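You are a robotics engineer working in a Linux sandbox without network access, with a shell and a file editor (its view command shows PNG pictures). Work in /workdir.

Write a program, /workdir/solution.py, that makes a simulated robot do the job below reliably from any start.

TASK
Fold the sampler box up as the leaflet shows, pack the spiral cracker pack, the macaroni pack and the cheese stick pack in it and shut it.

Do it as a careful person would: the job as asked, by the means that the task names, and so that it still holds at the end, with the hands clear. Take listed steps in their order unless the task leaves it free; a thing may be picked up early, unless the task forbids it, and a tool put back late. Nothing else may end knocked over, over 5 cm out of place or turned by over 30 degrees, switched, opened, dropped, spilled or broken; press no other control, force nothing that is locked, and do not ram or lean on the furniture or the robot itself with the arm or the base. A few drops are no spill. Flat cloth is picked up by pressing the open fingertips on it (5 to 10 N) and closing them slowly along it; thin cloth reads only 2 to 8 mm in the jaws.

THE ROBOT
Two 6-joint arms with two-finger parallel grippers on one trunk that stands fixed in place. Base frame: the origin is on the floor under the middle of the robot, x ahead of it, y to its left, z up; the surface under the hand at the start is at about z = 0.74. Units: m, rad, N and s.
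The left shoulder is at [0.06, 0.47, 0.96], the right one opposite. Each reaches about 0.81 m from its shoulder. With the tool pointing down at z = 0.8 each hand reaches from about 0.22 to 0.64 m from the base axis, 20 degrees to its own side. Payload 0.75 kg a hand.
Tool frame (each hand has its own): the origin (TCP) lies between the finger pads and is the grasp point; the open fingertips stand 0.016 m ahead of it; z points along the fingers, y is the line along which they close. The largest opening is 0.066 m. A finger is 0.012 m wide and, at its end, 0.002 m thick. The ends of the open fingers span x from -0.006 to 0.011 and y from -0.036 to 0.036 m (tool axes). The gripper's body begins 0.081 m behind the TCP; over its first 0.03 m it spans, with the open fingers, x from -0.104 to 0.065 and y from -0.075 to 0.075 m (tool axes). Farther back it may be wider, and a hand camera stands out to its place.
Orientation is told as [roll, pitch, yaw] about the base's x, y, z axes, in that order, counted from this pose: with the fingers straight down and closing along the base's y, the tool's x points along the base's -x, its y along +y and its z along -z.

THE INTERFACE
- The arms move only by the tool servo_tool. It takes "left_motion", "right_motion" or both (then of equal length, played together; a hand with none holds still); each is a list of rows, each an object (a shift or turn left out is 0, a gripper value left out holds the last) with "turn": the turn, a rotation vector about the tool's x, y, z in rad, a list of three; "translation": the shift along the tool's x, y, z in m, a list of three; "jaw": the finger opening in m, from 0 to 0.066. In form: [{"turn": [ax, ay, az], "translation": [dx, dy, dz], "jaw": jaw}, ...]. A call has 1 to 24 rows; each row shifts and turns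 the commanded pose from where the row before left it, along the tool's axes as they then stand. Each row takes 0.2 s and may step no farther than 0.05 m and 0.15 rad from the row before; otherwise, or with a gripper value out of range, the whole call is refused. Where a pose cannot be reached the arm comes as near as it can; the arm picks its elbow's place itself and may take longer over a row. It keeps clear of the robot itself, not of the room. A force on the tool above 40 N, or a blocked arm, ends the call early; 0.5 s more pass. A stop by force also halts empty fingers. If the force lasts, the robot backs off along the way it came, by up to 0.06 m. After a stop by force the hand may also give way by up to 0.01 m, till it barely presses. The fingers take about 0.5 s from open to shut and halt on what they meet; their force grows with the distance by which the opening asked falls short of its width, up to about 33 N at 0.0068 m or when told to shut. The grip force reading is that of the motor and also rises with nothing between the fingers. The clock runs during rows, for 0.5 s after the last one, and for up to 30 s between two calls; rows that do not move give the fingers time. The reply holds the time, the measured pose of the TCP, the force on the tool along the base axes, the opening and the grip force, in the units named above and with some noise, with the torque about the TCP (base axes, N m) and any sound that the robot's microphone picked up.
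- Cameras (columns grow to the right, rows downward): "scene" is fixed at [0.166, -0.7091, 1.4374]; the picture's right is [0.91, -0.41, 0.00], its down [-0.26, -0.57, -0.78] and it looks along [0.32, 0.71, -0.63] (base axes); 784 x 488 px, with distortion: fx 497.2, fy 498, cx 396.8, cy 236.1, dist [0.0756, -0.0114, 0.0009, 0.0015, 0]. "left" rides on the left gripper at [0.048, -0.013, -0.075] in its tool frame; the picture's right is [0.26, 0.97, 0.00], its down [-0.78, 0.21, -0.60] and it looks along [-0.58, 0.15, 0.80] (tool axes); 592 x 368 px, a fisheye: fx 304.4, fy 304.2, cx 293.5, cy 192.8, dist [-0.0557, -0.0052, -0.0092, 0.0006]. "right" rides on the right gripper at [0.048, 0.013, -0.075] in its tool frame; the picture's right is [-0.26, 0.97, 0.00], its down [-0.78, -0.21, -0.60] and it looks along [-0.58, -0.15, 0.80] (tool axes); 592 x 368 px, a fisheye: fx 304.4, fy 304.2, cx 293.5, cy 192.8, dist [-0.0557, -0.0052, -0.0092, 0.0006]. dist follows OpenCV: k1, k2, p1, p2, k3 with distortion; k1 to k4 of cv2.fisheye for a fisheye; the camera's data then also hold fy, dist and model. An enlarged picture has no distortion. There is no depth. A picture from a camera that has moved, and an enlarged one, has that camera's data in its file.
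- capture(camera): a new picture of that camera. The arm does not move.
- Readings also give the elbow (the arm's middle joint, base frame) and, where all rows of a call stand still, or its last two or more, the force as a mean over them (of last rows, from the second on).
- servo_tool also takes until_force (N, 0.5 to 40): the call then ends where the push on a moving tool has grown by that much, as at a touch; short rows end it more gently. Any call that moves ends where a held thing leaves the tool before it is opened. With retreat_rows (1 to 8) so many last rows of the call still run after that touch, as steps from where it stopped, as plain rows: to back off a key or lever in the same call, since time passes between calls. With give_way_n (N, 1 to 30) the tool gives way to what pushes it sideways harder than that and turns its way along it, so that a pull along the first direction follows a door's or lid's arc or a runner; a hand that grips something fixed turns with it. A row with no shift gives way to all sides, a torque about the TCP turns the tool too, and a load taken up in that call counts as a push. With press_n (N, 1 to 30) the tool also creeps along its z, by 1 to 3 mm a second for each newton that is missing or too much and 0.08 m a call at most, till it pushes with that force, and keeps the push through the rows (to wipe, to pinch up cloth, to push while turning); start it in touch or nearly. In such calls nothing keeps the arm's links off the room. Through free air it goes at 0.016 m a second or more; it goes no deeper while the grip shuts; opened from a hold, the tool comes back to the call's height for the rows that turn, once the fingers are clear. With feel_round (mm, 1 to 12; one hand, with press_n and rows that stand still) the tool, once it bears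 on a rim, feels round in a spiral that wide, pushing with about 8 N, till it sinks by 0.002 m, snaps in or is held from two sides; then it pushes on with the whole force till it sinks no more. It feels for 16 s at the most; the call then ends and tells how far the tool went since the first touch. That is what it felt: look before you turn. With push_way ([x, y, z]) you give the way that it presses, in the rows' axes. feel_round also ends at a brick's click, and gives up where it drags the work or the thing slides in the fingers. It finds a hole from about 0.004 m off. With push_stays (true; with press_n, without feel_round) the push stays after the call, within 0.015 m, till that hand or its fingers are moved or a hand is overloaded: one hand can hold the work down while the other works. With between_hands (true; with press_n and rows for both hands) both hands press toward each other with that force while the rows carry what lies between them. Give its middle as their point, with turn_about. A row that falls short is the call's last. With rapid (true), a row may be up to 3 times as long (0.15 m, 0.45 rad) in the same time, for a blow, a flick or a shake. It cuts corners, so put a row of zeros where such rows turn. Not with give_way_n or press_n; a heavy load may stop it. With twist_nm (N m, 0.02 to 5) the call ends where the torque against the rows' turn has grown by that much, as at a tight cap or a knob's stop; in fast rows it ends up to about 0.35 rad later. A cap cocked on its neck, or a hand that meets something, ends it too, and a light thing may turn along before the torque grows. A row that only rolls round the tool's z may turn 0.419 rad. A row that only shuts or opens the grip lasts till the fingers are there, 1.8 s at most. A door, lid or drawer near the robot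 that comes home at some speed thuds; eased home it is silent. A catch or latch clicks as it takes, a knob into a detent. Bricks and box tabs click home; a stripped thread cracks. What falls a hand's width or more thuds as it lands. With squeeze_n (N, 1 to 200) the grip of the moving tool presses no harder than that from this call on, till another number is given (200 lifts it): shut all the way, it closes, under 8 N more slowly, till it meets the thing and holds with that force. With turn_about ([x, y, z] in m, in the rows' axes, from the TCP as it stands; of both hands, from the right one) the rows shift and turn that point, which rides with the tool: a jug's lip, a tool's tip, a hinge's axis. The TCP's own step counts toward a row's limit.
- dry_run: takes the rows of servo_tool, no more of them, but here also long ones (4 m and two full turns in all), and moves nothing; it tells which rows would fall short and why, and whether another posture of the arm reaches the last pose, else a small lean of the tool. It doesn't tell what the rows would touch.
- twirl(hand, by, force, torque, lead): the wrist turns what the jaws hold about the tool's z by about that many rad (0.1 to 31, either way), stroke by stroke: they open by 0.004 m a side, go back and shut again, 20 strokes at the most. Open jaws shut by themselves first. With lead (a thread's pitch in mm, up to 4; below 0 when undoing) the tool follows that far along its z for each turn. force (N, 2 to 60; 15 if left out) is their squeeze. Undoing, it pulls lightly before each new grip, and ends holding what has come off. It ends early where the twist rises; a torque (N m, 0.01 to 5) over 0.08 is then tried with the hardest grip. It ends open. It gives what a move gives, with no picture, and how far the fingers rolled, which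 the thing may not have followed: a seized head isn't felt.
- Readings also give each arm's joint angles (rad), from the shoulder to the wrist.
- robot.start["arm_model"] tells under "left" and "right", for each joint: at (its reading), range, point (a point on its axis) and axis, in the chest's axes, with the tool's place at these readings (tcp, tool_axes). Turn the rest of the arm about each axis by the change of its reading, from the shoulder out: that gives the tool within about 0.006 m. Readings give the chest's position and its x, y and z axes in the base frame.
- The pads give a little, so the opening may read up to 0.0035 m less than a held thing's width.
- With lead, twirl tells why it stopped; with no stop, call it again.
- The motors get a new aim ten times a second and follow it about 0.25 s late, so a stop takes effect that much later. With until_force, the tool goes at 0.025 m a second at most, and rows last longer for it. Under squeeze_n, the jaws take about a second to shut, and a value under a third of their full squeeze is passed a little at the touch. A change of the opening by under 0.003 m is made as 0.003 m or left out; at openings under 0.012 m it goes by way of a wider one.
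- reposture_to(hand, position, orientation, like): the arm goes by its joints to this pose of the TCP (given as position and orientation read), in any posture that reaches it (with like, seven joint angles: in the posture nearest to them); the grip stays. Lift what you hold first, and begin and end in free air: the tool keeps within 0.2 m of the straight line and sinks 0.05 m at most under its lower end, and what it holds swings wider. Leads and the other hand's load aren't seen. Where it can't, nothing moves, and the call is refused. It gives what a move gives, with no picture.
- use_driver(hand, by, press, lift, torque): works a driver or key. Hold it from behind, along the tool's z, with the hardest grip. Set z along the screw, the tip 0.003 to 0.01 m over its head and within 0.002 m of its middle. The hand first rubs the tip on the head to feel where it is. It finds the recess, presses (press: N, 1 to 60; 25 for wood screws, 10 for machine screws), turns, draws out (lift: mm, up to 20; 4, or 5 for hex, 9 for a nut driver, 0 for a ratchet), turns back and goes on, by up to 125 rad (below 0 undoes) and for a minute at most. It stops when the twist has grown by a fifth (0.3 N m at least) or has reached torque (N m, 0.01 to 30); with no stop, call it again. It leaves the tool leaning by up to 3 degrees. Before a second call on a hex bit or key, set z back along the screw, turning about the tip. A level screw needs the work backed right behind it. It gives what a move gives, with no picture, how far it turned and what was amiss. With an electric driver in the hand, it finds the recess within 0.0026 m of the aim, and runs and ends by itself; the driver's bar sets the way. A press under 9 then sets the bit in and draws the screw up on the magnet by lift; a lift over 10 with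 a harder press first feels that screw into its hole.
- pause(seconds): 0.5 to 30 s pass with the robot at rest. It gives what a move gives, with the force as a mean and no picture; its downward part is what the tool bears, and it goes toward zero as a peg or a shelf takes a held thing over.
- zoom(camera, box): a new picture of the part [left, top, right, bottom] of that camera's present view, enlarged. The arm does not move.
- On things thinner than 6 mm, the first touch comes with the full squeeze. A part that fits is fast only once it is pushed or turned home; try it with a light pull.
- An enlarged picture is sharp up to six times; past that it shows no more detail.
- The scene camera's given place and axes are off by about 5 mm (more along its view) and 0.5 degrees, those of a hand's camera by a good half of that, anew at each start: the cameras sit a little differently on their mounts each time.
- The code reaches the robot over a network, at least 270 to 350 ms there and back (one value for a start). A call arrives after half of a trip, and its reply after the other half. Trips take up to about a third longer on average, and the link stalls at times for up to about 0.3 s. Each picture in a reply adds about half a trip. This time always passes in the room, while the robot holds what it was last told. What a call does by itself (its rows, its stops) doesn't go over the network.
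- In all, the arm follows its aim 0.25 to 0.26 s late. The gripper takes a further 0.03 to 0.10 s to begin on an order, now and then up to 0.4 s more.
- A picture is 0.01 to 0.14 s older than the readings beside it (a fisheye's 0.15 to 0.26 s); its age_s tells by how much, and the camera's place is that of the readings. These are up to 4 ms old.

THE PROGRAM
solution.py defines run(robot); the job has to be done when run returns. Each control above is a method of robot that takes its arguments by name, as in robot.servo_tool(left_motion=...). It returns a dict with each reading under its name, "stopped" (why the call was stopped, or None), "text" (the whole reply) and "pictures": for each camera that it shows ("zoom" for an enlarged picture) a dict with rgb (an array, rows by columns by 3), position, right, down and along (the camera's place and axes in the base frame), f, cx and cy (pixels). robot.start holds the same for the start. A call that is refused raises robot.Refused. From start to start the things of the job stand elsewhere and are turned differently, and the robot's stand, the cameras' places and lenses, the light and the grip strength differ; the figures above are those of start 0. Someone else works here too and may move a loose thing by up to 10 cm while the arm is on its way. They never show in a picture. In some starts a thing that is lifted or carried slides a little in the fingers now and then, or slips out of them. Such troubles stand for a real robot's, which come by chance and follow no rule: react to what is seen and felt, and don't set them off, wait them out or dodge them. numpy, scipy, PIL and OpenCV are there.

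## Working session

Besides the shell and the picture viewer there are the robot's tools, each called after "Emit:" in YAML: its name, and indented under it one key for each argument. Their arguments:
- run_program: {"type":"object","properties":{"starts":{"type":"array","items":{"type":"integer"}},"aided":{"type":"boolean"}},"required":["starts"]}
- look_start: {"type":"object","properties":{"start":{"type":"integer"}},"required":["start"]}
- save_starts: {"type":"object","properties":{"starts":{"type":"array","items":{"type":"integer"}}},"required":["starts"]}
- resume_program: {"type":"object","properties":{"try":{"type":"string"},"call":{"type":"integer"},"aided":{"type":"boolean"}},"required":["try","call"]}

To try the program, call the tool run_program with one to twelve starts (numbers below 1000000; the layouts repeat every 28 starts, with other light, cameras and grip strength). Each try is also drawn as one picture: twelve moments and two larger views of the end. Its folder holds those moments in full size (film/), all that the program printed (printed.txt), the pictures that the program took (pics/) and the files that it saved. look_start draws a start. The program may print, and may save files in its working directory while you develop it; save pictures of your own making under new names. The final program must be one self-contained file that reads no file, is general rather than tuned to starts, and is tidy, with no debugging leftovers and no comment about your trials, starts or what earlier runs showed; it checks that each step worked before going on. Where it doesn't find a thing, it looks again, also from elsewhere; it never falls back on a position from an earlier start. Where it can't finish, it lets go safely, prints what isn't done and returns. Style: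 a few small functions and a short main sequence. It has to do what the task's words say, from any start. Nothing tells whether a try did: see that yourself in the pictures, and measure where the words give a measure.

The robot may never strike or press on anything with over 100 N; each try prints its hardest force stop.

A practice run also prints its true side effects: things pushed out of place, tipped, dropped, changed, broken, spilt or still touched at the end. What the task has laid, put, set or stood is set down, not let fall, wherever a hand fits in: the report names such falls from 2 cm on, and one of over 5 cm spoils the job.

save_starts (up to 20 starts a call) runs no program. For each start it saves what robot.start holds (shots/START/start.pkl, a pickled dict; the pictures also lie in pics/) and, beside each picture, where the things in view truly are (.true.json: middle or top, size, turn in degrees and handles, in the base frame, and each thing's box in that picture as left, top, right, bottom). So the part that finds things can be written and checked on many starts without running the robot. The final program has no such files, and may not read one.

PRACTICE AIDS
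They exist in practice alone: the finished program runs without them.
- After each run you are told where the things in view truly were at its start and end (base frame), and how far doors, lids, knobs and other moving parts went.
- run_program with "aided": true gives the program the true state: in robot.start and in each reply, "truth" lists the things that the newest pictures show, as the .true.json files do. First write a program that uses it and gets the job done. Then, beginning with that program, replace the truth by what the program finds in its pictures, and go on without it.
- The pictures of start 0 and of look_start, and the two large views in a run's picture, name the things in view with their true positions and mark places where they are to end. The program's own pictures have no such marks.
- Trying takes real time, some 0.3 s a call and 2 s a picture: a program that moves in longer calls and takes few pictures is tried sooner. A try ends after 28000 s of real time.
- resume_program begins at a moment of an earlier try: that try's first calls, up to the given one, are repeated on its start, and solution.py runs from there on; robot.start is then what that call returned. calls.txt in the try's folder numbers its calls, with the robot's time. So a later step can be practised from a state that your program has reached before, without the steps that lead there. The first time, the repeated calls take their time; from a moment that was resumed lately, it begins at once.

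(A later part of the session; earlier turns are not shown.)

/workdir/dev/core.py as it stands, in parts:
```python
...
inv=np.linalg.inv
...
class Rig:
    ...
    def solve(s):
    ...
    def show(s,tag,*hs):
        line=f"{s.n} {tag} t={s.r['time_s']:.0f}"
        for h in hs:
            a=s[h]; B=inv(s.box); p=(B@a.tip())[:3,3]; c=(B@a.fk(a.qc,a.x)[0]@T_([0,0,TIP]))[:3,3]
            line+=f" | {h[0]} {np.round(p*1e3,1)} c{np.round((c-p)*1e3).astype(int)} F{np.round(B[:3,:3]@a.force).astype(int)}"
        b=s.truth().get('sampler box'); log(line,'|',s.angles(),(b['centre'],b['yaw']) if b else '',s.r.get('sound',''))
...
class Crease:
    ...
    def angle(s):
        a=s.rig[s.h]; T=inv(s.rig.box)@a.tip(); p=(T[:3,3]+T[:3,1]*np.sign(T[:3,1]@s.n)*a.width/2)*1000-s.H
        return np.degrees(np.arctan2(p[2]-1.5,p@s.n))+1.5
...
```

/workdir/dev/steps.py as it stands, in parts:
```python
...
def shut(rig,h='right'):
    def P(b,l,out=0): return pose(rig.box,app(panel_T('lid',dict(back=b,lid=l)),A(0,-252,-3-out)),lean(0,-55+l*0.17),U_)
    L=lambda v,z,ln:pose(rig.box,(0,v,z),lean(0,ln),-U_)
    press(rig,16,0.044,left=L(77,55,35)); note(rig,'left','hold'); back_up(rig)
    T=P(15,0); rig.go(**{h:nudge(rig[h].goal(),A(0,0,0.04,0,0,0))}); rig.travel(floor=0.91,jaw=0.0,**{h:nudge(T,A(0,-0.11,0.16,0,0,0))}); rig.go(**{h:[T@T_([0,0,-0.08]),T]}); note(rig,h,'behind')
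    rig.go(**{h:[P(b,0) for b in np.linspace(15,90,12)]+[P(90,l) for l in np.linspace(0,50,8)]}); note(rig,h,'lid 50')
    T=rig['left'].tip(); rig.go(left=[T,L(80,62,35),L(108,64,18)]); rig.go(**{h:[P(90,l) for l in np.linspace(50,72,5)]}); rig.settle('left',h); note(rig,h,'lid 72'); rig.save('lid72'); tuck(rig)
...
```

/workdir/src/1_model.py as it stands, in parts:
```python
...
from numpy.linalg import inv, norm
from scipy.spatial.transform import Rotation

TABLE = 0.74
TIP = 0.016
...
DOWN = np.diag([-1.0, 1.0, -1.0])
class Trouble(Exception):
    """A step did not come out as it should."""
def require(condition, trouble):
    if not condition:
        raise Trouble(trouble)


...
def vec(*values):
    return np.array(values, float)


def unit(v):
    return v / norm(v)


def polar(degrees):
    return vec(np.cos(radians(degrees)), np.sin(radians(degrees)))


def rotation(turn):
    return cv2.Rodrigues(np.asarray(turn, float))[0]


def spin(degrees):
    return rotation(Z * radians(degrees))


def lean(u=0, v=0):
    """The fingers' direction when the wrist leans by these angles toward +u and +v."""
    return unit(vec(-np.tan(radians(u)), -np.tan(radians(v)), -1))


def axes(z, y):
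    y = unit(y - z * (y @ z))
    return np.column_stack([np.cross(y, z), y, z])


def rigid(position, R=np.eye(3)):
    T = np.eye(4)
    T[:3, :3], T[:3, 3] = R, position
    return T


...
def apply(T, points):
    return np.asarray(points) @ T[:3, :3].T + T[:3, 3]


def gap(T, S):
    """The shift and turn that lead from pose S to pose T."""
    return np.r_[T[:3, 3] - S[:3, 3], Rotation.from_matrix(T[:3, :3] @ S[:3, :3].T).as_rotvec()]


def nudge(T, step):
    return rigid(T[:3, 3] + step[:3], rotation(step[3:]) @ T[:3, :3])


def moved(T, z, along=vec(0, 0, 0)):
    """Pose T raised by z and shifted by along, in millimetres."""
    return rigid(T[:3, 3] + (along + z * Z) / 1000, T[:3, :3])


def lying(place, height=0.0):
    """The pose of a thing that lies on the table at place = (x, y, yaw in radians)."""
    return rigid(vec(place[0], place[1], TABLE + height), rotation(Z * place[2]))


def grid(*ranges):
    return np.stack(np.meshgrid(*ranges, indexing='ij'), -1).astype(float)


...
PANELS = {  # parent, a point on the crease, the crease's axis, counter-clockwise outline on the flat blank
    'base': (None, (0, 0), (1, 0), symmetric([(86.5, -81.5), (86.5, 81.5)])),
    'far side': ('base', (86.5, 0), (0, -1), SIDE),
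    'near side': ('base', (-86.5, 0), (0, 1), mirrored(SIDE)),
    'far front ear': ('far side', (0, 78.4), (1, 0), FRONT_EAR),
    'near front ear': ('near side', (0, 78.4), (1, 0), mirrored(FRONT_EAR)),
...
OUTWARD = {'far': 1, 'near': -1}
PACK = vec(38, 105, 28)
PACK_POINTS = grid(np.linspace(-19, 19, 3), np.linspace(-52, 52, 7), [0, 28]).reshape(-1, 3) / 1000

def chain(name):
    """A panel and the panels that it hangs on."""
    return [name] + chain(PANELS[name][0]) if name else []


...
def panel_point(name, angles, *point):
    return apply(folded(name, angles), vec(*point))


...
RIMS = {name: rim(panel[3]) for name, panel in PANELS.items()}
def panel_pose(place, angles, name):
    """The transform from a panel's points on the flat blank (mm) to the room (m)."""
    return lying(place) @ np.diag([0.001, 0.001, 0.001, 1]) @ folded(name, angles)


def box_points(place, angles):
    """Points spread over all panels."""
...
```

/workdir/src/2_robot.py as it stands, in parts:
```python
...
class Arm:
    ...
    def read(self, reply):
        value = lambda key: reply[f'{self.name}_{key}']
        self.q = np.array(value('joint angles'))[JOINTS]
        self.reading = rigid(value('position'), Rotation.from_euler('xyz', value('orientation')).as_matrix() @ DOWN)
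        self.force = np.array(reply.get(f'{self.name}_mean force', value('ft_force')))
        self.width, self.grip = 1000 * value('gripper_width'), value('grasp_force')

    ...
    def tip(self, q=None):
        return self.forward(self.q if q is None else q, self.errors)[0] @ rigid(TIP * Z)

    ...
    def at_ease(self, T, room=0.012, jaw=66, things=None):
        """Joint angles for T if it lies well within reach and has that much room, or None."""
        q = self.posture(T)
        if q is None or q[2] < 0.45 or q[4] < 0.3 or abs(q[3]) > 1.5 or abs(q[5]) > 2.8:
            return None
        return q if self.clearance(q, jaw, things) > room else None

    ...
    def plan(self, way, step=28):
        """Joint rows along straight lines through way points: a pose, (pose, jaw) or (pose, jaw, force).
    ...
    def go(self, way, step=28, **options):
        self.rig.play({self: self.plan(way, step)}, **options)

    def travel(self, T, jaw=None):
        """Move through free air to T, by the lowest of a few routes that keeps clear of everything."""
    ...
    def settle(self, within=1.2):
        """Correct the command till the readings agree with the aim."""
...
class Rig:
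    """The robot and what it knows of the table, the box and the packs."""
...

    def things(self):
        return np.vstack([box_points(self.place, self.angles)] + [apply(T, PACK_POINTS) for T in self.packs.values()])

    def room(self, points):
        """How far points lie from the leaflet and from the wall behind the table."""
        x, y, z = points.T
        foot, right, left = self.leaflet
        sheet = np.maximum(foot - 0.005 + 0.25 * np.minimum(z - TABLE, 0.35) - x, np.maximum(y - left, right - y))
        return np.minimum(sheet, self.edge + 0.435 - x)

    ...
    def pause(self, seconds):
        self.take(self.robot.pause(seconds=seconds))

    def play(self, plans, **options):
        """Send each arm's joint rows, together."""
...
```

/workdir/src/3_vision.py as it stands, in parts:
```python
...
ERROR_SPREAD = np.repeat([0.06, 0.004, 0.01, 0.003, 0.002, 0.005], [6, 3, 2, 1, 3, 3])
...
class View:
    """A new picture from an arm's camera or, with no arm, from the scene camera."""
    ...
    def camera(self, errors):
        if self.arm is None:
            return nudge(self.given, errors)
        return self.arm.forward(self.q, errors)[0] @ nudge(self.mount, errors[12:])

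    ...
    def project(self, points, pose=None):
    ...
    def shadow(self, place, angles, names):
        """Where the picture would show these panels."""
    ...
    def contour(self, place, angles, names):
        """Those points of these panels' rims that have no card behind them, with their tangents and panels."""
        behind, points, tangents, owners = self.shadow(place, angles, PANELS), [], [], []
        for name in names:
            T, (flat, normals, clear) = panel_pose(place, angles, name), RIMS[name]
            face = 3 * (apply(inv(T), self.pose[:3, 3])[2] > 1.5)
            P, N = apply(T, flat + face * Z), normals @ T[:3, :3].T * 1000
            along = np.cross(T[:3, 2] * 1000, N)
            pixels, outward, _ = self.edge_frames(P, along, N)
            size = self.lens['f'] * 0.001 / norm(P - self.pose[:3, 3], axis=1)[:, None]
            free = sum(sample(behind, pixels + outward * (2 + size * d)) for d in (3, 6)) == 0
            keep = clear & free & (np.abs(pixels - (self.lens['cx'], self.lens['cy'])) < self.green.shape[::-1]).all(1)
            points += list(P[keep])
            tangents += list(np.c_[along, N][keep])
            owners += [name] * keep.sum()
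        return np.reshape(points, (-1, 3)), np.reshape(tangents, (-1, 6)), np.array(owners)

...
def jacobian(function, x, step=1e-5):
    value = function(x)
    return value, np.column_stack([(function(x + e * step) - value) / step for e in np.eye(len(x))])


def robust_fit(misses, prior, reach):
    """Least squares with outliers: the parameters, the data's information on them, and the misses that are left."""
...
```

```bash
cd /workdir/src; python3 - <<'E'
s=open('3_vision.py').read()
s=s.replace("keep = clear & free & (np.abs(pixels - (self.lens['cx'], self.lens['cy'])) < self.green.shape[::-1]).all(1)",
"keep = clear & free & ((pixels > 12) & (pixels + 12 < self.green.shape[::-1])).all(1)")
s+='''def best_run(scores):
    """The sum, start and end of the stretch of scores that has the greatest sum."""
    total = np.r_[0, np.cumsum(scores)]
    end = np.argmax(total - np.minimum.accumulate(total))
    start = np.argmin(total[:end + 1])
    return total[end] - total[start], start, end - 1


def measure_table(rig, views):
    """Find the table's near edge and its ends, and the foot of the leaflet that stands on it."""
    xs, ys = np.arange(0.1, 0.95, 0.002), np.arange(-0.8, 0.8, 0.004)
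    cells = grid(xs, ys, [TABLE])[:, :, 0]
    table = sum(view.at(view.table, cells) for view in views)
    near = np.convolve(np.minimum(table.sum(1), 40) - 20, np.ones(220), 'valid').argmax()
    top = np.minimum(1, table + sum(view.at(view.card, cells) for view in views))
    _, right, left = best_run(top[near:near + 220].mean(0) - 0.3)
    rig.edge, rig.ends = xs[near], (ys[right], ys[left])
    _, right, left, foot = max(best_run(top[i - 4] - top[i + 4] - 0.4) + (i,) for i in range(near + 150, near + 200))
    rig.leaflet = xs[foot], ys[right], ys[left]


def rough_place(rig, views):
    """The place at which the box best covers the card that the views show."""
    size, reach = 0.004, 100
    cells = grid(np.arange(-0.1, 0.95, size), np.arange(-0.8, 0.8, size), [TABLE + 0.003])[:, :, 0]
    votes = sum(view.at(view.card - view.table, cells) for view in views)
    eye = views[0].pose[:3, 3]
    best = []
    for yaw in radians(np.arange(-54, 46, 3)):
        place = vec(*(eye if rig.place is None else rig.place)[:2], yaw)
        shape = np.full((2 * reach + 1, 2 * reach + 1), -1, np.float32)
        for name in PANELS:
            rays = apply(panel_pose(place, rig.angles, name), RIMS[name][0]) - eye
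            outline = (eye + rays * (TABLE - eye[2]) / rays[:, 2:])[:, :2] - place[:2]
            cv2.fillPoly(shape, [np.round((outline[:, ::-1] / size + reach) * 16).astype(np.int32)], 1, shift=4)
        match = cv2.filter2D(votes, -1, shape, borderType=cv2.BORDER_CONSTANT)
        best.append((match.max(), *cells.reshape(-1, 3)[match.argmax(), :2], yaw))
    return vec(*max(best)[1:])


def fit_camera(rig, view, reaches, spread=(0.02, 0.1)):
    """The camera's pose in the flat blank's frame, as its outline gives it, and that pose's weight; or None."""
    for reach in reaches:
        points, directions, _ = view.contour(rig.place, rig.angles, PANELS)
        if len(points) < 25:
            return None
        pixels, outward, found = view.edges(points, directions, reach)
        if found.sum() < 25:
            return None
        misses = lambda x: ((view.project(points, nudge(view.pose, x)) - pixels) * outward).sum(1)[found]
        step, information, left = robust_fit(misses, np.repeat(spread, 3), reach)
        view.pose = nudge(view.pose, step)
    if (np.abs(left) < 0.8).sum() < max(25, 0.6 * len(left)):
        return None
    R = np.kron(np.eye(2), rig.box[:3, :3])
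    scatter = inv(information / 3 + np.diag(np.repeat(spread, 3) ** -2) / 100) + np.diag(np.repeat([2e-4, 1e-3], 3) ** 2)
    return inv(rig.box) @ view.pose, R.T @ inv(scatter) @ R


def adjust(rig, fits):
    """Find the arms' errors and the blank's place that best explain the fitted camera poses; return the misfits."""
    slots = {rig.left: np.arange(18), rig.right: np.arange(18, 36), None: np.arange(36, 42)}
    prior = np.diag(np.r_[ERROR_SPREAD, ERROR_SPREAD, [0.007] * 6, [1e3] * 3] ** -2)
    x, misfits = np.r_[rig.left.errors, rig.right.errors, np.zeros(6), rig.place], {}
    for turn in range(6):
        H, gradient = prior.copy(), prior @ x
        for view, (pose, weight) in fits.items():
            used = np.r_[slots[view.arm], 42:45]
            miss, J = jacobian(lambda y: gap(inv(lying(y[-3:])) @ view.camera(y[:-3]), pose), x[used], 1e-6)
            misfits[view] = miss @ weight @ miss
            weight = weight / (1 + misfits[view] / (20 * 10 ** max(0, 3 - turn)))
            H[np.ix_(used, used)] += J.T @ weight @ J
            gradient[used] += J.T @ weight @ miss
        x = x - np.linalg.solve(H, gradient)
    rig.left.errors, rig.right.errors, rig.place = x[:18], x[18:36], x[42:]
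    for view in fits:
        view.pose = view.camera(x[slots[view.arm]])
    return misfits


def search_angles(rig, views):
    """Turn each disturbed crease to the angle at which the box best covers the card that the views show."""
    for name in [name for name in PANELS if name in rig.disturbed] * 2:
        moving = [panel for panel in PANELS if name in chain(panel)]
        still = set(PANELS) - set(moving)
        votes = [(view.card - view.table) * (1 - view.shadow(rig.place, rig.angles, still)) for view in views]

        def score(angle):
            shadows = [view.shadow(rig.place, {**rig.angles, name: angle}, moving) for view in views]
            return sum(map(np.vdot, votes, shadows)) - 2 * abs(angle - rig.angles[name])

        rig.angles[name] = max(np.arange(-48 if 'ear' in name else -3, 115, 3), key=score)


def fit_box(rig, views, loose=()):
    """Fit the box's place and the loose creases to its outline.  True if the views tell them well enough."""
    creases = list(PANELS)[1:]
    names = [name for name in PANELS if not rig.disturbed.intersection(chain(name)).difference(loose)]
    prior = np.r_[0.01, 0.01, 0.05, [6 if name in loose else 1.5 for name in creases]]
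    place, angles = rig.place, dict(rig.angles)
    for reach in (16, 8, 4, 3):
        edges = []
        for view in views:
            points, directions, owners = view.contour(place, angles, names)
            if len(points):
                pixels, outward, found = view.edges(points, directions, reach)
                motions = point_motions(place, angles, points[found], owners[found])
                edges.append((view, points[found], motions, pixels[found], outward[found]))
        if sum(len(edge[1]) for edge in edges) < 30:
            return False

        def misses(x):
            return np.concatenate([((view.project(points + motions @ x) - pixels) * outward).sum(1)
                                   for view, points, motions, pixels, outward in edges])

        step, information, left = robust_fit(misses, prior, reach)
        place = place + step[:3]
        angles.update({name: angles[name] + turn for name, turn in zip(creases, step[3:]) if name in loose})
    doubt = np.sqrt(np.diag(inv(information / 4 + np.diag(prior ** -2))))
    if (np.abs(left) < 1.2).sum() < max(30, 0.6 * len(left)) or (doubt[:3] > (0.0012, 0.0012, 0.008)).any():
        return False
    rig.place, rig.angles = place, angles
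    rig.disturbed -= {name for name, spread in zip(creases, doubt[3:]) if name in loose and spread < 2.5}
    return True


def point_motions(place, angles, points, owners):
    """How points on the panels move with the box's x, y and yaw and with each crease's angle."""
    motions = [np.tile(U, (len(points), 1)), np.tile(V, (len(points), 1)), np.cross(Z, points - lying(place)[:3, 3])]
    for name, (_, point, axis, _) in list(PANELS.items())[1:]:
        T = panel_pose(place, angles, name)
        turned = np.cross(T[:3, :3] @ vec(*axis, 0) * 1000, points - apply(T, vec(*point, 1.5))) * radians(1)
        motions.append(turned * np.array([name in chain(owner) for owner in owners])[:, None])
    return np.stack(motions, -1)


def fit_pack(rig, view, name):
    return None


'''
open('3_vision.py','w').write(s)
E
cat > 4_moves.py <<'E'
# ---------------------------------------------------------------------------------------------- looking

def viewpoint(arm, eye, target, roll):
    """The hand pose that has its camera at eye, looking at target."""
    mount = axes(unit(vec(-0.58, 0.15 * arm.side, 0.8)), vec(0.26 * arm.side, 0.97, 0))
    R = axes(unit(target - eye), spin(roll) @ V) @ mount.T
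    return rigid(eye + R @ vec(-0.048, 0.013 * arm.side, 0.075 + TIP), R)


def look(arm, eye, target):
    """A view of target from eye or, where the arm does not get there, from nearer its own side."""
    things = arm.rig.things()
    for share in (0, 0.15, 0.3, 0.5):
        spot = eye + share * (vec(0.33, 0.4 * arm.side, 1.05) - eye)
        poses = [viewpoint(arm, spot, target, roll) for roll in range(-180, 180, 30)]
        postures = [(arm.at_ease(T, 0.025, things=things), T) for T in poses]
        options = [(np.abs(q - arm.aim).max(), T) for q, T in postures if q is not None]
        if options:
            arm.travel(min(options, key=lambda option: option[0])[1])
            break
    return View(arm.rig, arm)


def inspect(arm, eye=(0, 0, 240), target=(0, -30, 0), needed=()):
    """Look at the box, also from elsewhere, till its place and the needed creases' angles are known."""
    rig, views = arm.rig, []
    lift(arm)
    for aside in ((0, 0, 0), (-90, 40 * arm.side, 20), (60, 90 * arm.side, 0), (-40, -60 * arm.side, 60)):
        views.append(look(arm, *apply(rig.box, np.array([vec(*eye) + aside, target]) / 1000)))
        if not fit_box(rig, views):
            believed, rig.place = rig.place, rough_place(rig, views[-1:])
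            if not fit_box(rig, views):
                rig.place = believed
                continue
        if rig.disturbed:
            search_angles(rig, views)
            fit_box(rig, views, set(rig.disturbed))
        if not rig.disturbed.intersection(needed):
            return
    raise Trouble('the box cannot be made out')


def locate(arm):
    """Follow the box's small shifts from where the hand is, or else from above."""
    if not fit_box(arm.rig, [View(arm.rig, arm)]):
        here = moved(arm.tip(), 50)
        inspect(arm)
        arm.travel(here)


def check(arm, name, low, high, eye, target):
    """See that a crease has come to rest between low and high."""
    inspect(arm, eye, target, [name])
    require(low <= arm.rig.angles[name] <= high, f'the {name} stands at {arm.rig.angles[name]:.0f} degrees')


def calibration_poses(arm):
    """Eight views of the blank from postures that differ as much as they can."""
    rig, random, found = arm.rig, np.random.default_rng(0), []
    for _ in range(1500):
        target = apply(rig.box, random.uniform((-0.03, -0.05, 0), (0.03, 0.08, 0)) - 0.12 * V * (arm.side < 0))
        eye = target + random.uniform((-0.2, -0.05, 0.17), (0.08, 0.25, 0.27)) * (1, arm.side, 1)
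        T = viewpoint(arm, eye, target, random.uniform(-100, 100))
        q = arm.at_ease(T, 0.035) if T[2, 2] < -0.45 and T[2, 3] > TABLE + 0.075 else None
        if q is not None and abs(q[3]) < 1.3 and len(found) < 100:
            found.append((q * (2, 2, 1.5, 1.5, 1.5, 0.6), T))
        if len(found) == 100:
            break
    require(len(found) >= 8, 'the blank lies out of reach')
    chosen = [max(found, key=lambda option: option[1][2, 3])]
    while len(chosen) < 8:
        chosen.append(max(found, key=lambda option: min(norm(option[0] - q) for q, _ in chosen)))
    return [T for _, T in chosen]


def survey(rig):
    """Find the blank and the table, and calibrate both arms and their cameras on the blank's outline."""
    views = [View(rig), View(rig, rig.left), View(rig, rig.right)]
    rig.play({arm: arm.plan([parked(arm)]) for arm in rig.arms})
    views.append(View(rig))
    rig.place = rough_place(rig, views)
    measure_table(rig, views)
    rig.leaflet = rig.edge + 0.335, -1, 1
    fits = {}

    def add(view, *reaches):
        fit = fit_camera(rig, view, reaches)
        if fit:
            fits[view] = fit
            adjust(rig, fits)

    for view in views[::3]:
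        add(view, 10, 6, 4, 3)
    for arm in rig.arms:
        for T in calibration_poses(arm):
            arm.travel(T)
            add(View(rig, arm), 40, 25, 15, 8, 4, 3)
        park(arm)
    fits = {view: fit for view in fits for fit in [fit_camera(rig, view, (4, 3, 2), (0.003, 0.015))] if fit}
    misfits = adjust(rig, fits)
    for arm in rig.arms:
        good = [view for view in fits if view.arm is arm and misfits[view] < 40]
        require(len(good) >= 6, f'the {arm.name} camera does not see the blank where the other views do')
        rig.colours[arm.name] = np.median([view.colour for view in good], 0)
    measure_table(rig, [view for view in fits if view.arm] + [View(rig, arm) for arm in rig.arms])


def find_pack(rig, name):
    """Look where a pack was last seen, then all over the table."""
    spots = [rig.packs[name][:3, 3]] if name in rig.packs else []
    spots += [vec(rig.edge + 0.22, y, TABLE) for y in sorted((0.35, -0.35, 0.1, -0.1, 0.55, -0.55),
                                                             key=lambda y: abs(y - spots[0][1]) if spots else 0)]
    for spot in spots:
        arm = rig.left if spot[1] > 0 else rig.right
        park(arm.other)
        view = look(arm, spot + vec(-0.08, 0, 0.27), spot)
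        found = {pack: fit_pack(rig, view, pack) for pack in LABELS}
        rig.packs.update({pack: T for pack, T in found.items() if T is not None})
        if found[name] is not None:
            return
    raise Trouble(f'the {name} cannot be found')


# ---------------------------------------------------------------------------------------------- handling

def parked(arm):
    return rigid(vec(0.3, 0.42 * arm.side, 1.0), DOWN)


def lift(arm):
    """Stop pushing and rise above the walls."""
    here, arm.holds = arm.tip(), None
    if here[2, 3] < TABLE + 0.08:
        arm.go([here, moved(here, 95 - 1000 * (here[2, 3] - TABLE))])


def park(arm):
    if norm(gap(arm.tip(), parked(arm))[:3]) > 0.05:
        lift(arm)
        arm.travel(parked(arm))


def bear(arm, T, force):
    """Press down at T with about that force; return the push that it takes."""
    push = force - 9
    arm.go([T, (T, None, push)])
    for _ in range(3):
        if force - arm.force[2] < 2.5:
            break
        push += min(force - arm.force[2], 8)
        arm.go([(T, None, push)])
    return push


def press(arm, T, force, jaw):
    arm.travel(moved(T, 70), jaw)
    arm.go([moved(T, 7)])
    arm.settle(2)
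    bear(arm, T, force)


def hold(arm, v, slant, jaw=44):
    """Pin the box to the table with the open fingertips, at v on its centre line."""
    if arm.holds != v:
        lift(arm)
        park(arm.other)
        press(arm, arm.rig.pose((0, v, 3.5), lean(0, slant * arm.side), -U * arm.side), 24, jaw)
        arm.holds = v


def grip_card(arm, way, squeeze, name):
    arm.go(way, squeeze_n=squeeze)
    require(1 < arm.width < 5, f'the fingers missed the {name}')


def drag_spot(arm, ends):
    """The hand's poses at both ends of a drag, with a fingertip on a panel that still lies flat."""
    rig = arm.rig
    rows = (-200, -160, -250) if arm.side < 0 else (160, 110, 40) if rig.angles['front wall'] < 10 else (-10,)
    for v, u in grid(rows, (0, 50, -50)).reshape(-1, 2):
        poses = [rigid(apply(T, vec(u, v, 3.5) / 1000), axes(lean(0, 15 * arm.side), -U * arm.side)) for T in ends]
        if all(T[0, 3] > rig.edge + 0.03 and arm.at_ease(moved(T, z), 0.02, 0) is not None
               for T in poses for z in (0, 70)):
            return poses
    raise Trouble('the blank lies out of reach')


def drag(rig, goal):
    """Slide the box to the place goal under a fingertip of each hand."""
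    for arm in rig.arms:
        park(arm)
    spots = {arm: drag_spot(arm, (rig.box, lying(goal))) for arm in rig.arms}
    for arm, (start, _) in spots.items():
        arm.travel(moved(start, 70), 0)
    believed = rig.place
    locate(rig.right)
    if np.abs((rig.place - believed) * (1, 1, 0.2)).max() > 0.005:
        return
    rig.play({arm: arm.plan([moved(start, 7), start, (start, None, 7)]) for arm, (start, _) in spots.items()})
    rig.play({arm: arm.plan([(end, None, 7)] * 2, 10) for arm, (_, end) in spots.items()})
    for _ in range(2):
        pushes = {arm: arm.push + 700 * gap(end, arm.tip())[:3] * (1, 1, 0) for arm, (_, end) in spots.items()}
        rig.play({arm: arm.plan([(end, None, pushes[arm])]) for arm, (_, end) in spots.items()})
    rig.play({arm: arm.plan([arm.tip(), moved(arm.tip(), 90)]) for arm in rig.arms})
    rig.place = goal
    park(rig.right)
    inspect(rig.left)


def bring_box(rig, nearest=0.372, farthest=0.41):
    """See that the box lies square before the robot, with its middle between these x."""
    for _ in range(5):
        x, y, yaw = rig.place
        if nearest <= x <= farthest and abs(y - WORK_Y) < 0.012 and abs(yaw) < radians(3):
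            return
        goal = vec(np.clip(WORK_X, nearest + 0.006, farthest - 0.006), WORK_Y, 0)
        clear_way(rig, goal)
        drag(rig, goal)
    raise Trouble('the box does not slide into place')


def make_room(rig, end):
    """Bring the box to where a hand fits beside its far or near edge, with table under the fingers."""
    if end == 'far':
        farthest = min(0.393, rig.leaflet[0] - 0.175)
        bring_box(rig, min(0.372, farthest - 0.02), farthest)
    else:
        nearest = max(0.376, rig.edge + 0.088)
        bring_box(rig, nearest, max(0.41, nearest + 0.02))


class Crease:
    """The moves by which one hand raises a flat panel.  Points are (outward from the hinge, up)."""

    def __init__(self, arm, name, hinge, outward, length, y, slant=0):
        self.arm, self.rig, self.name, self.length = arm, arm.rig, name, length
        self.hinge, self.outward, self.upright = vec(*hinge, 0), outward, axes(lean(0, slant * arm.side), y)

    def outer(self, point, tilt=0, jaw=66):
        """The hand pose with the outer fingertip at point, tilted toward the hinge."""
        R = rotation(np.cross(self.outward, Z) * radians(tilt))
        middle = self.hinge + self.outward * point[0] + Z * point[1] - R @ self.outward * jaw / 2
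        return self.rig.box @ rigid(middle / 1000, R @ self.upright)

    def inner(self, point, tilt, jaw):
        return self.outer(vec(*point) + jaw * polar(tilt), tilt, jaw)

    def edge(self, angle, inset=0):
        """A point on the panel's underside, inset from its free edge."""
        return vec(0, 1.5) + polar(angle) * (self.length - inset) + polar(angle - 90) * 1.5

    def force(self, angle, newtons):
        along, up = polar(angle) * newtons
        return self.rig.box[:3, :3] @ (self.outward * along + Z * up)

    def felt_angle(self):
        T = inv(self.rig.box) @ self.arm.tip()
        finger = 1000 * T[:3, 3] + T[:3, 1] * np.sign(T[:3, 1] @ self.outward) * self.arm.width / 2 - self.hinge
        return np.degrees(np.arctan2(finger[2] - 1.5, finger @ self.outward)) + 1.5

    def pinch(self, top, tilt, inset):
        """Pin the card behind the crease, close the other finger on the panel's edge and roll the edge up."""
        arm, span = self.arm, self.length + inset - 1
        wide = min(66, span + 9)
        at = lambda tilt, jaw, z=0: self.inner((-inset, 3.5 + z), tilt, jaw)
        arm.go([(at(tilt, wide, 20), wide), at(tilt, wide, 7)])
        arm.settle()
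        push = bear(arm, at(tilt, wide), 28)
        arm.go([(at(tilt, span + slack), 0, push) for slack in (5, 2, 0, 0, 0)], squeeze_n=12)
        arm.go([(at(t, span - t / 10), 0, push) for t in (0, 3, 6, 10, 15, *range(20, top - 2, 6), top)])
        held, here, wide = arm.width > span - 15 and arm.grip > 2, arm.tip(), min(66, arm.width + 9)
        aside = here[:3, 1] * np.sign(here[:3, 1] @ self.rig.box[:3, :3] @ self.outward) * (wide - arm.width) / 2
        arm.go([(here, 0, arm.push / 2), (moved(here, 0, aside), wide, 2),
                *[(moved(here, z, aside), wide) for z in (2, 4, 12)], (moved(here, 20, aside), 66)])
        return held

    def break_in(self, tops, inset):
        """Pinch the panel up twice, so that a finger fits under its edge."""
        good = 0
        for tilt in (-2.3, -2.3, -1.5, -3, -2, -1, -2.3):
            good += self.pinch(tops[good], tilt, inset)
            self.rig.disturb({self.name: 9 * good})
            locate(self.arm)
            if good == 2:
                return
        raise Trouble(f'the {self.name} slips out of the pinch')

    def stand_up(self, tops=(24, 30), inset=8):
        """Lead the panel's edge along its arc with the outer finger till it stands upright."""
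        arm = self.arm
        arm.travel(self.inner((-7, 70), 0, 66), 66)
        locate(arm)
        if self.rig.angles[self.name] < 28:
            self.break_in(tops, inset)
        start = min(self.rig.angles[self.name], 50)
        under = self.edge(start)[1] - 4 if start < 28 else 14
        arc = [t for t in (*np.arange(start + 4, 55, 5), 60, 70, 80, 90) if t > start]
        self.rig.disturb({self.name: 50})
        arm.go([self.outer((self.length + 7, 40), 10), self.outer((self.length + 6, 9))])
        arm.settle()
        arm.go([self.outer((self.length + 2, 4.5))] +
               [(self.outer(self.edge(t) - (0, np.interp(t, (55, 80), (under, 16)))), 66, self.force(180, 2 + 2 * (t < 65)))
                for t in (start, start, *arc)])

    def pushing(self, angle, newtons=0):
        return self.outer(self.edge(angle, 13), -4), 66, self.force(angle + 90, newtons)

    def ease_back(self, top):
        self.arm.go([self.pushing(t) for t in np.linspace(top, 95, 4)] +
                    [self.outer(self.edge(80)), self.outer(self.edge(80) + (0, 30))])

    def take_as_handle(self, pose, squeeze):
        """Close the jaws on the upright panel, with the outer finger staying at pose(jaw)."""
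        grip_card(self.arm, [(pose(jaw), jaw) for jaw in (55, 44, 33, 22, 11, 3, 0, 0, 0)], squeeze, self.name)


E
cat > 5_steps.py <<'E'
# ---------------------------------------------------------------------------------------------- the packs

def choose_grip(arm, source, goals, sideways):
    """The most upright grip on a pack that is in easy reach where it lies and at a goal, and that goal."""
    leans = grid(sideways, (0, 10, -10, 20, -20, 30, -30)).reshape(-1, 2)
    for u, v in sorted(leans, key=lambda angles: 3 * abs(angles[0]) + abs(angles[1])):
        for y in (U, -U):
            grip = rigid(Z * (12 + 0.3 * abs(u)) / 1000, axes(lean(u, v), y))
            fits = lambda T: all(arm.at_ease(moved(T @ grip, z), 0.02) is not None for z in (0, 70))
            if fits(source):
                for goal in (goal @ rigid(np.zeros(3), spin(turn)) for goal in goals for turn in (0, 180)):
                    if fits(goal):
                        return grip, goal
    return None


def pick_up(rig, name, goals, sideways):
    """Lift a pack and bring it above one of the goals.  Returns the arm and its pose there, or None if out of reach."""
    for _ in range(4):
        source = rig.packs[name]
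        arm = rig.left if source[1, 3] > 0 else rig.right
        park(arm.other)
        choice = choose_grip(arm, source, goals, sideways)
        if choice is None:
            return None
        arm.travel(moved(source @ choice[0], 70), 66)
        seen = fit_pack(rig, View(rig, arm), name)
        if seen is None:
            find_pack(rig, name)
            continue
        rig.packs[name] = seen = seen @ rigid(np.zeros(3), spin(180 * (seen[:3, 0] @ source[:3, 0] < 0)))
        if norm(gap(seen, source) * (1, 1, 1, 0.1, 0.1, 0.1)) < 0.025:
            break
    else:
        raise Trouble(f'the {name} keeps moving')
    grip, goal = choice
    arm.go([moved(seen @ grip, 28)])
    arm.settle()
    arm.go([seen @ grip])
    arm.go([(seen @ grip, 0)] * 6, squeeze_n=15)
    require(25 < arm.width < 42, f'the fingers missed the {name}')
    del rig.packs[name]
    arm.loaded = True
    try:
        arm.go([moved(seen @ grip, 75)])
        require(arm.width > 25, f'the {name} slipped out of the fingers')
        arm.travel(moved(goal @ grip, 80))
        arm.go([moved(goal @ grip, 35)])
        arm.settle()
        require(arm.width > 25, f'the {name} slipped out of the fingers')
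    finally:
        rig.packs[name], arm.loaded = goal, False
    return arm, goal @ grip


def set_down(arm, T, height=1):
    """Lower the held pack to T and open the fingers a little."""
    arm.go([moved(T, 15), moved(T, height), moved(T, height)])
    arm.go([(moved(T, height), arm.width + 5)] * 3)


def work_area(rig, goal):
    """Points of the table that the box sweeps on its way to goal, and that the hands need around it there."""
    places = [*np.linspace(rig.place, goal, 8), *(goal + grid((-0.03, 0.03), (-0.02, 0.02), [0]).reshape(-1, 3))]
    return np.vstack([box_points(place, rig.angles) for place in places])[:, :2]


def set_aside(rig, name, area):
    """Move a pack to the nearest free spot that is in easy reach."""
    here = rig.packs[name]
    side = np.sign(here[1, 3])
    spots = grid(rig.edge + np.arange(0.075, 0.37, 0.015), side * np.arange(0.2, 0.62, 0.015), [TABLE]).reshape(-1, 3)
    others = [apply(T, PACK_POINTS)[:, :2] for pack, T in rig.packs.items() if pack != name]
    free = ((cdist(spots[:, :2], area).min(1) > 0.09) & (cdist(spots[:, :2], np.vstack(others)).min(1) > 0.09) &
            (rig.ends[0] + 0.075 < spots[:, 1]) & (spots[:, 1] < rig.ends[1] - 0.075) & (rig.room(spots) > 0.11) &
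            (norm(spots[:, :2] - (0.06, 0.47 * side), axis=1) < 0.53) & (spots[:, 0] > 0.3))
    spots = sorted(spots[free], key=lambda spot: norm(spot - here[:3, 3]))[:12:2]
    carried = pick_up(rig, name, [rigid(spot, here[:3, :3]) for spot in spots], (0, 8, -8, 16, -16, 24, -24))
    require(carried, f'there is no way to move the {name}')
    arm, T = carried
    set_down(arm, T)
    arm.go([(moved(T, 3), 60), moved(T, 85)])
    find_pack(rig, name)


def clear_way(rig, goal):
    """Move the packs that lie in the box's way to goal."""
    area = work_area(rig, goal)
    for _ in range(7):
        gaps = {name: cdist(apply(T, PACK_POINTS)[:, :2], area).min() for name, T in rig.packs.items()}
        name = min(gaps, key=gaps.get)
        if gaps[name] > 0.022:
            return
        set_aside(rig, name, area)
    raise Trouble('the packs stay in the way')


def push_outward(arm, T, out):
    """Tip the open hand inward and slide the pack that it stands over toward the side wall."""
    box = arm.rig.box

    def pose(u, z, tilt, jaw):
        R = rotation(np.cross(out, Z) * radians(tilt))
        return box @ rigid((out * u + vec(0, PACK_V, z) + R @ out * jaw / 2) / 1000, R @ (inv(box) @ T)[:3, :3]), jaw

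    arm.go([pose(14, 20, 12, 44), pose(14, 21, 25, 46), pose(34, 21, 25, 46), pose(34, 21, 25, 46),
            pose(28, 30, 25, 46), pose(20, 85, 15, 46)], 12)


def is_packed(rig, name):
    u, v, z = apply(inv(rig.box) @ rig.packs[name], PACK_POINTS).T * 1000
    return np.abs(u).max() < 79 and -78 < v.min() and v.max() < 64


def put_in(rig, name, slot):
    """Put a pack in the box: at its far side (slot 1), its near side (-1) or between them (0)."""
    find_pack(rig, name)
    if not is_packed(rig, name):
        goals = [rig.box @ rigid(vec(36 * slot, PACK_V, 3) / 1000)]
        carried = pick_up(rig, name, goals, [0])
        if carried is None:
            set_aside(rig, name, work_area(rig, rig.place))
            carried = pick_up(rig, name, goals, [0])
        require(carried, f'the {name} is out of reach')
        arm, T = carried
        set_down(arm, T, 1 if slot else 5)
        if slot:
            push_outward(arm, T, slot * U)
        inspect(arm)
        find_pack(rig, name)
    require(is_packed(rig, name), f'the {name} does not lie in the box')


# ---------------------------------------------------------------------------------------------- the box

def find_packs(rig):
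    for name in LABELS:
        if name not in rig.packs:
            find_pack(rig, name)


def fold_side(rig, end):
    name, out = f'{end} side', OUTWARD[end]
    make_room(rig, end)
    hold(rig.right, -50, 20, 38)
    crease = Crease(rig.left, name, (86.5 * out, 45), out * U, 51.5, -U, 8.5)
    crease.stand_up()
    rig.disturb({name: 91, f'{end} front ear': -35, f'{end} back ear': -35})
    rig.left.go([crease.pushing(t, 4) for t in np.linspace(105, 156, 6)])
    for force in (13, 16, 19, 22):
        rig.left.go([crease.pushing(156, force)] * 5)
        if crease.felt_angle() > 154:
            break
    rig.pause(6)
    crease.ease_back(156)
    check(rig.left, name, 88, 98, (-10 * out, 50, 230), (50 * out, 10, 0))


def fold_ear(rig, end, wall):
    """Take an ear in the jaws and turn it about its crease."""
    name, out, way = f'{end} {wall} ear', OUTWARD[end], 1 if wall == 'front' else -1
    arm = rig.left if wall == 'front' else rig.right
    bring_box(rig, *((0.372, 0.393) if end == 'far' else (0.378, 0.41)))
    hold(arm.other, -150 * way, 15)

    def at(angle, z=0):
        point = panel_point(name, {f'{end} side': 91, name: angle}, 118 * out, 120 * way, 1.5)
        return rig.pose(point + z * Z, lean(-6 * (end == 'far'), 7 * way), spin(angle * out * way) @ U * out * way)

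    start = np.clip(rig.angles[name], -12, 90)
    arm.travel(at(start, 50), 62 if start < 45 else 30)
    locate(arm)
    arm.go([at(start)])
    rig.disturb({name: 92})
    grip_card(arm, [(at(start), 0)] * 4, 20, name)
    arm.go([at(angle) for angle in np.linspace(start, 159, int(160 - start) // 6 + 1)])
    rig.pause(6)
    arm.go([at(angle) for angle in np.linspace(159, 96, 11)] + [(at(96), 20)] * 3 + [at(96, 45)])
    check(arm, name, 87, 105, (-80 * out, 20 * way, 190), (50 * out, 60 * way, 20))


def inner_point(front, bend, inset, z):
    """A point of the inner wall, with the front wall at one angle and the two creases above it bent by another."""
    top = max(bend / 7, bend - 120)
    return panel_point('inner wall', {'front wall': front, 'wall top': top, 'inner wall': bend - top},
                       0, 188.4 - inset, z)


def raise_front(rig):
    """Stand the inner wall up and raise the front wall by it."""
    arm = rig.left
    bring_box(rig)
    hold(rig.right, -112, 25)
    crease = Crease(arm, 'inner wall', (0, 132.5), V, 55.9, V)
    crease.stand_up((32, 37), 4.5)
    crease.take_as_handle(lambda jaw: rig.pose(inner_point(0, 90, 16, 0), -Z, V, jaw), 20)
    at = lambda front, bend: rig.pose(inner_point(front, bend, 16, 1.5), lean(0, 90 - front - bend), V)
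    rig.disturb({'front wall': 50, 'inner wall': 30})
    arm.go([at(front, 90 - 0.75 * front) for front in np.linspace(0, 92, 13)])
    rig.pause(6)
    arm.go([at(front, 48.6 - 0.3 * front) for front in np.linspace(92, 54, 5)] + [(at(54, 32), 20)] * 3 +
           [moved(at(54, 32), 35)])
    check(arm, 'front wall', 35, 70, (-150, 130, 170), (0, 80, 20))


def roll_front_over(rig):
    """Roll the inner wall over the ears, squeeze the double wall and press its top till the tabs click."""
    arm = rig.left
    hold(rig.right, -112, 25)

    def at(front, bend, slant, outside=None, inset=18, off=0):
        point = inner_point(front, bend, inset, -1.5 - off) + 45 * U
        jaw = (outside - point[1]) / np.cos(radians(slant)) if outside else 56
        return rig.pose(point, lean(0, slant), V, -jaw), jaw

    arm.travel(moved(at(52, 32, 25, off=14)[0], 50), 56)
    locate(arm)
    arm.go([at(52, 32, 25, off=14)])
    arm.settle()
    rig.disturb({'front wall': 90, 'wall top': 90, 'inner wall': 90})
    arm.go([at(52, 32, 25), at(70, 48, 25), at(85, 70, 25), at(90, 90, 25, 98), at(90, 105, 25, 90),
            at(90, 120, 22, 85)], 12)
    wall = rig.pose((45, 83.5, 20), lean(10, 0), V, 10)
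    arm.go([at(90, 135, 18, 84, 16), at(90, 150, 12, 84, 14), at(90, 165, 5, 84, 14), (wall, 12)] + [(wall, 0)] * 3,
           5, squeeze_n=200)
    lift(rig.right)
    top = rig.pose((-55, 77.5, 56), lean(-22, -25), spin(315) @ V)
    press(rig.right, top, 18, 0)
    arm.go([(wall, 0, 6)] * 4, squeeze_n=9)
    for push in (16, 20, 24, 28):
        rig.right.go([(top, None, push)])
        if 'click' in rig.heard:
            break
    here = arm.tip()
    arm.go([(here, 0)] + [(here, 66)] * 3, squeeze_n=200)
    rig.right.go([(top, None, push + 3)])
    park(rig.right)
    check(arm, 'front wall', 84, 96, (0, 20, 230), (0, 30, 0))
    rig.disturbed -= {'wall top', 'inner wall'}
    rig.angles.update({'wall top': 89, 'inner wall': 91})


def fold_back_and_flap(rig):
    """Raise the back wall by the flap, then lay the lid back, which folds the flap in."""
    arm = rig.right
    bring_box(rig)
    hold(rig.left, -10, 20, 66)
    crease = Crease(arm, 'flap', (0, -285.6), -V, 42.9, V)
    crease.stand_up()
    point = lambda back, flap, z: panel_point('flap', {'back wall': back, 'flap': flap}, 0, -312.5, z)
    crease.take_as_handle(lambda jaw: rig.pose(point(0, 90, 0), -Z, V, -jaw), 15)

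    def at(back, flap):
        along, up = polar(back) * back / 30
        return rig.pose(point(back, flap, 1.5) + (0, -along, up), lean(0, back + flap - 90), V)

    rig.disturb({'back wall': 4, 'flap': 56})
    arm.go([at(back, 90 - back) for back in np.linspace(0, 90, 18)])
    require(arm.width > 1, 'the flap slipped out of the fingers')
    arm.go([at(back, 100 - back / 0.9) for back in np.linspace(90, 0, 18)])
    rig.pause(6)
    arm.go([at(0, flap) for flap in (90, 80, 70)] + [(at(0, 70), 30)] * 3 + [moved(at(0, 70), 60, -15 * V)])
    check(arm, 'flap', 42, 75, (-60, -290, 220), (0, -220, 0))


def fold_wing(rig, end):
    name, out = f'{end} wing', OUTWARD[end]
    make_room(rig, end)
    hold(rig.left, -126, 20)
    crease = Crease(rig.right, name, (82 * out, -232), out * U, 43.3, U, 5.7)
    crease.stand_up((24, 27))
    rig.disturb({name: 93, 'back wall': 2})
    rig.right.go([crease.pushing(t, np.interp(t, (105, 175), (3, 9))) for t in (*np.linspace(105, 175, 7), 175, 175, 175)])
    crease.ease_back(170)
    check(rig.right, name, 87, 106, (-10 * out, -240, 230), (40 * out, -190, 0))


def steady_box(rig):
    """Press on the front wall, so that the box does not tip while its lid comes up."""
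    if rig.left.holds is None:
        park(rig.right)
        press(rig.left, rig.pose((0, 77, 55), lean(0, 35), -U), 16, 44)
        rig.left.holds = 77


def raise_lid(rig):
    """Swing the lid up by its near wing, so that it stays high enough for a finger to get behind it."""
    arm = rig.right
    bring_box(rig)
    lift(rig.left)
    steady_box(rig)

    def at(back, z=0):
        point = panel_point('near wing', {'back wall': back, 'near wing': 91}, -112, -205, 1.5)
        return rig.pose(point + z * Z, lean(0, 0.56 * back - 25), U)

    start = np.clip(rig.angles['back wall'] - 2, 2, 20)
    arm.travel(at(start, 50), 36)
    arm.go([at(start)])
    rig.disturb({'back wall': 24})
    grip_card(arm, [(at(start), 0)] * 4, 8, 'near wing')
    arm.go([at(back) for back in np.linspace(start, 72, 13)])
    rig.pause(5)
    arm.go([at(back) for back in np.linspace(72, 36, 6)] + [(at(36), 24)] * 3 + [moved(at(36), 50, 30 * V)])
    arm.go([moved(arm.tip(), 40)])
    check(arm, 'back wall', 16, 60, (-130, -220, 300), (0, -130, 40))


def shut_lid(rig):
    """Push the lid over with one hand while the other sweeps its flap in behind the front wall."""
    left, right = rig.arms
    steady_box(rig)

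    def behind(back, lid, off=0):
        point = panel_point('lid', {'back wall': back, 'lid': lid}, 0, -252, -3 - off)
        return rig.pose(point, lean(0, 0.17 * lid - 55), U)

    def sweeping(v, z, slant, newtons=0):
        return rig.pose((0, v, z), lean(0, slant), -U), None, rig.box[:3, 1] * -newtons

    back, lid = max(15, rig.angles['back wall'] - 10), np.clip(rig.angles['lid'] - 5, 0, 45)
    start = behind(back, lid)
    right.travel(moved(start, 160, -110 * V) if back + lid < 60 else start @ rigid(-0.08 * Z), 0)
    rig.disturb({'back wall': 89, 'lid': 92, 'flap': 88})
    right.go([start @ rigid(-0.08 * Z), start])
    right.go([behind(b, lid) for b in np.linspace(back, 90, 12)] + [behind(90, t) for t in np.linspace(lid, 50, 8)])
    left.holds = None
    left.go([left.tip(), sweeping(80, 62, 35), sweeping(108, 64, 18)])
    right.go([behind(90, t) for t in np.linspace(50, 72, 5)])
    left.settle()
    right.settle()
    for ways in ([(v, 65, 18, t) for v, t in zip((*np.linspace(100, 66, 8), 66, 66), (*np.linspace(71, 63, 8), 63, 63))],
                 np.linspace((66, 65, 18, 65), (68, 60, 26, 74), 6), np.linspace((68, 60, 26, 76), (74, 60, 32, 82), 4)):
        rig.play({left: left.plan([sweeping(v, z, slant, 2.5) for v, z, slant, _ in ways]),
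                  right: right.plan([behind(90, t) for *_, t in ways])})
    left.go([sweeping(85, 62, 32), sweeping(115, 100, 32)])
    right.go([behind(90, 85), behind(90, 90, -2), behind(90, 90, -2)])
    require(gap(right.tip(), behind(90, 90))[2] < 0.012, 'the lid does not go down')
    right.settle()
    rig.pause(6)
    park(right)
    check(left, 'lid', 84, 100, (-60, 170, 170), (0, 0, 40))


def withdraw(rig):
    """Let go of whatever the hands hold and take them clear."""
    for arm in sorted(rig.arms, key=lambda arm: arm.holds is not None):
        here = arm.tip()
        if here[2, 3] < 0.96:
            arm.go([here] + [(here, min(66, arm.width + 20) if arm.grip > 2 else None)] * 3)
            arm.go([here @ rigid(-0.04 * Z)])
        park(arm)


def persist(rig, step, *arguments):
    """Try a step till it has worked, looking afresh after each failure."""
    for attempt in range(4):
        try:
            if attempt and step is not survey:
                inspect(rig.left, needed=())
            return step(rig, *arguments)
        except Trouble:
            withdraw(rig)
            if attempt == 3:
                raise


STEPS = [
    ('find the blank', survey),
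    ('find the packs', find_packs),
    *[(f'fold the {end} side up', fold_side, end) for end in OUTWARD],
    *[(f'fold the {end} {wall} ear in', fold_ear, end, wall) for wall in ('front', 'back') for end in OUTWARD],
    ('raise the front wall', raise_front),
    ('roll the inner wall over', roll_front_over),
    ('fold the back wall and the flap', fold_back_and_flap),
    *[(f'fold the {end} wing in', fold_wing, end) for end in OUTWARD],
    *[(f'put the {name} in', put_in, name, slot) for name, slot in zip(LABELS, (1, -1, 0))],
    ('raise the lid', raise_lid),
    ('shut the lid', shut_lid),
]


def run(robot):
    rig = Rig(robot)
    for number, (_, step, *arguments) in enumerate(STEPS):
        try:
            persist(rig, step, *arguments)
        except (Trouble, robot.Refused) as trouble:
            print(f'Stopped: {trouble}. Not done:', '; '.join(what for what, *_ in STEPS[number:]))
            return
    withdraw(rig)
    print('The box is folded, packed and shut.')
E
python3 - <<'E'
s=open('1_model.py').read()
s=s.replace("from scipy.spatial.transform import Rotation","from scipy.spatial.distance import cdist\nfrom scipy.spatial.transform import Rotation")
s=s.replace("PACK = vec(38, 105, 28)\n","WORK_X, WORK_Y = 0.386, 0.025  # where both hands reach every crease\nPACK_V = -12\nLABELS = {'spiral cracker pack': 0, 'macaroni pack': 1, 'cheese stick pack': 2}\n")
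open('1_model.py','w').write(s)
s=open('2_robot.py').read()
s=s.replace("    def things(self):",'''    def disturb(self, expected):
        """Note the angles at which creases should now come to rest; they count as unknown till they are seen."""
        self.angles.update(expected)
        self.disturbed.update(expected)

    def things(self):''')
open('2_robot.py','w').write(s)
E
cat 1_*.py 2_*.py 3_*.py 4_*.py 5_*.py > /tmp/sol.py; python3 -c "import ast;ast.parse(open('/tmp/sol.py').read())"; wc /tmp/sol.py
```

```text
 1447  8746 66442 /tmp/sol.py
```

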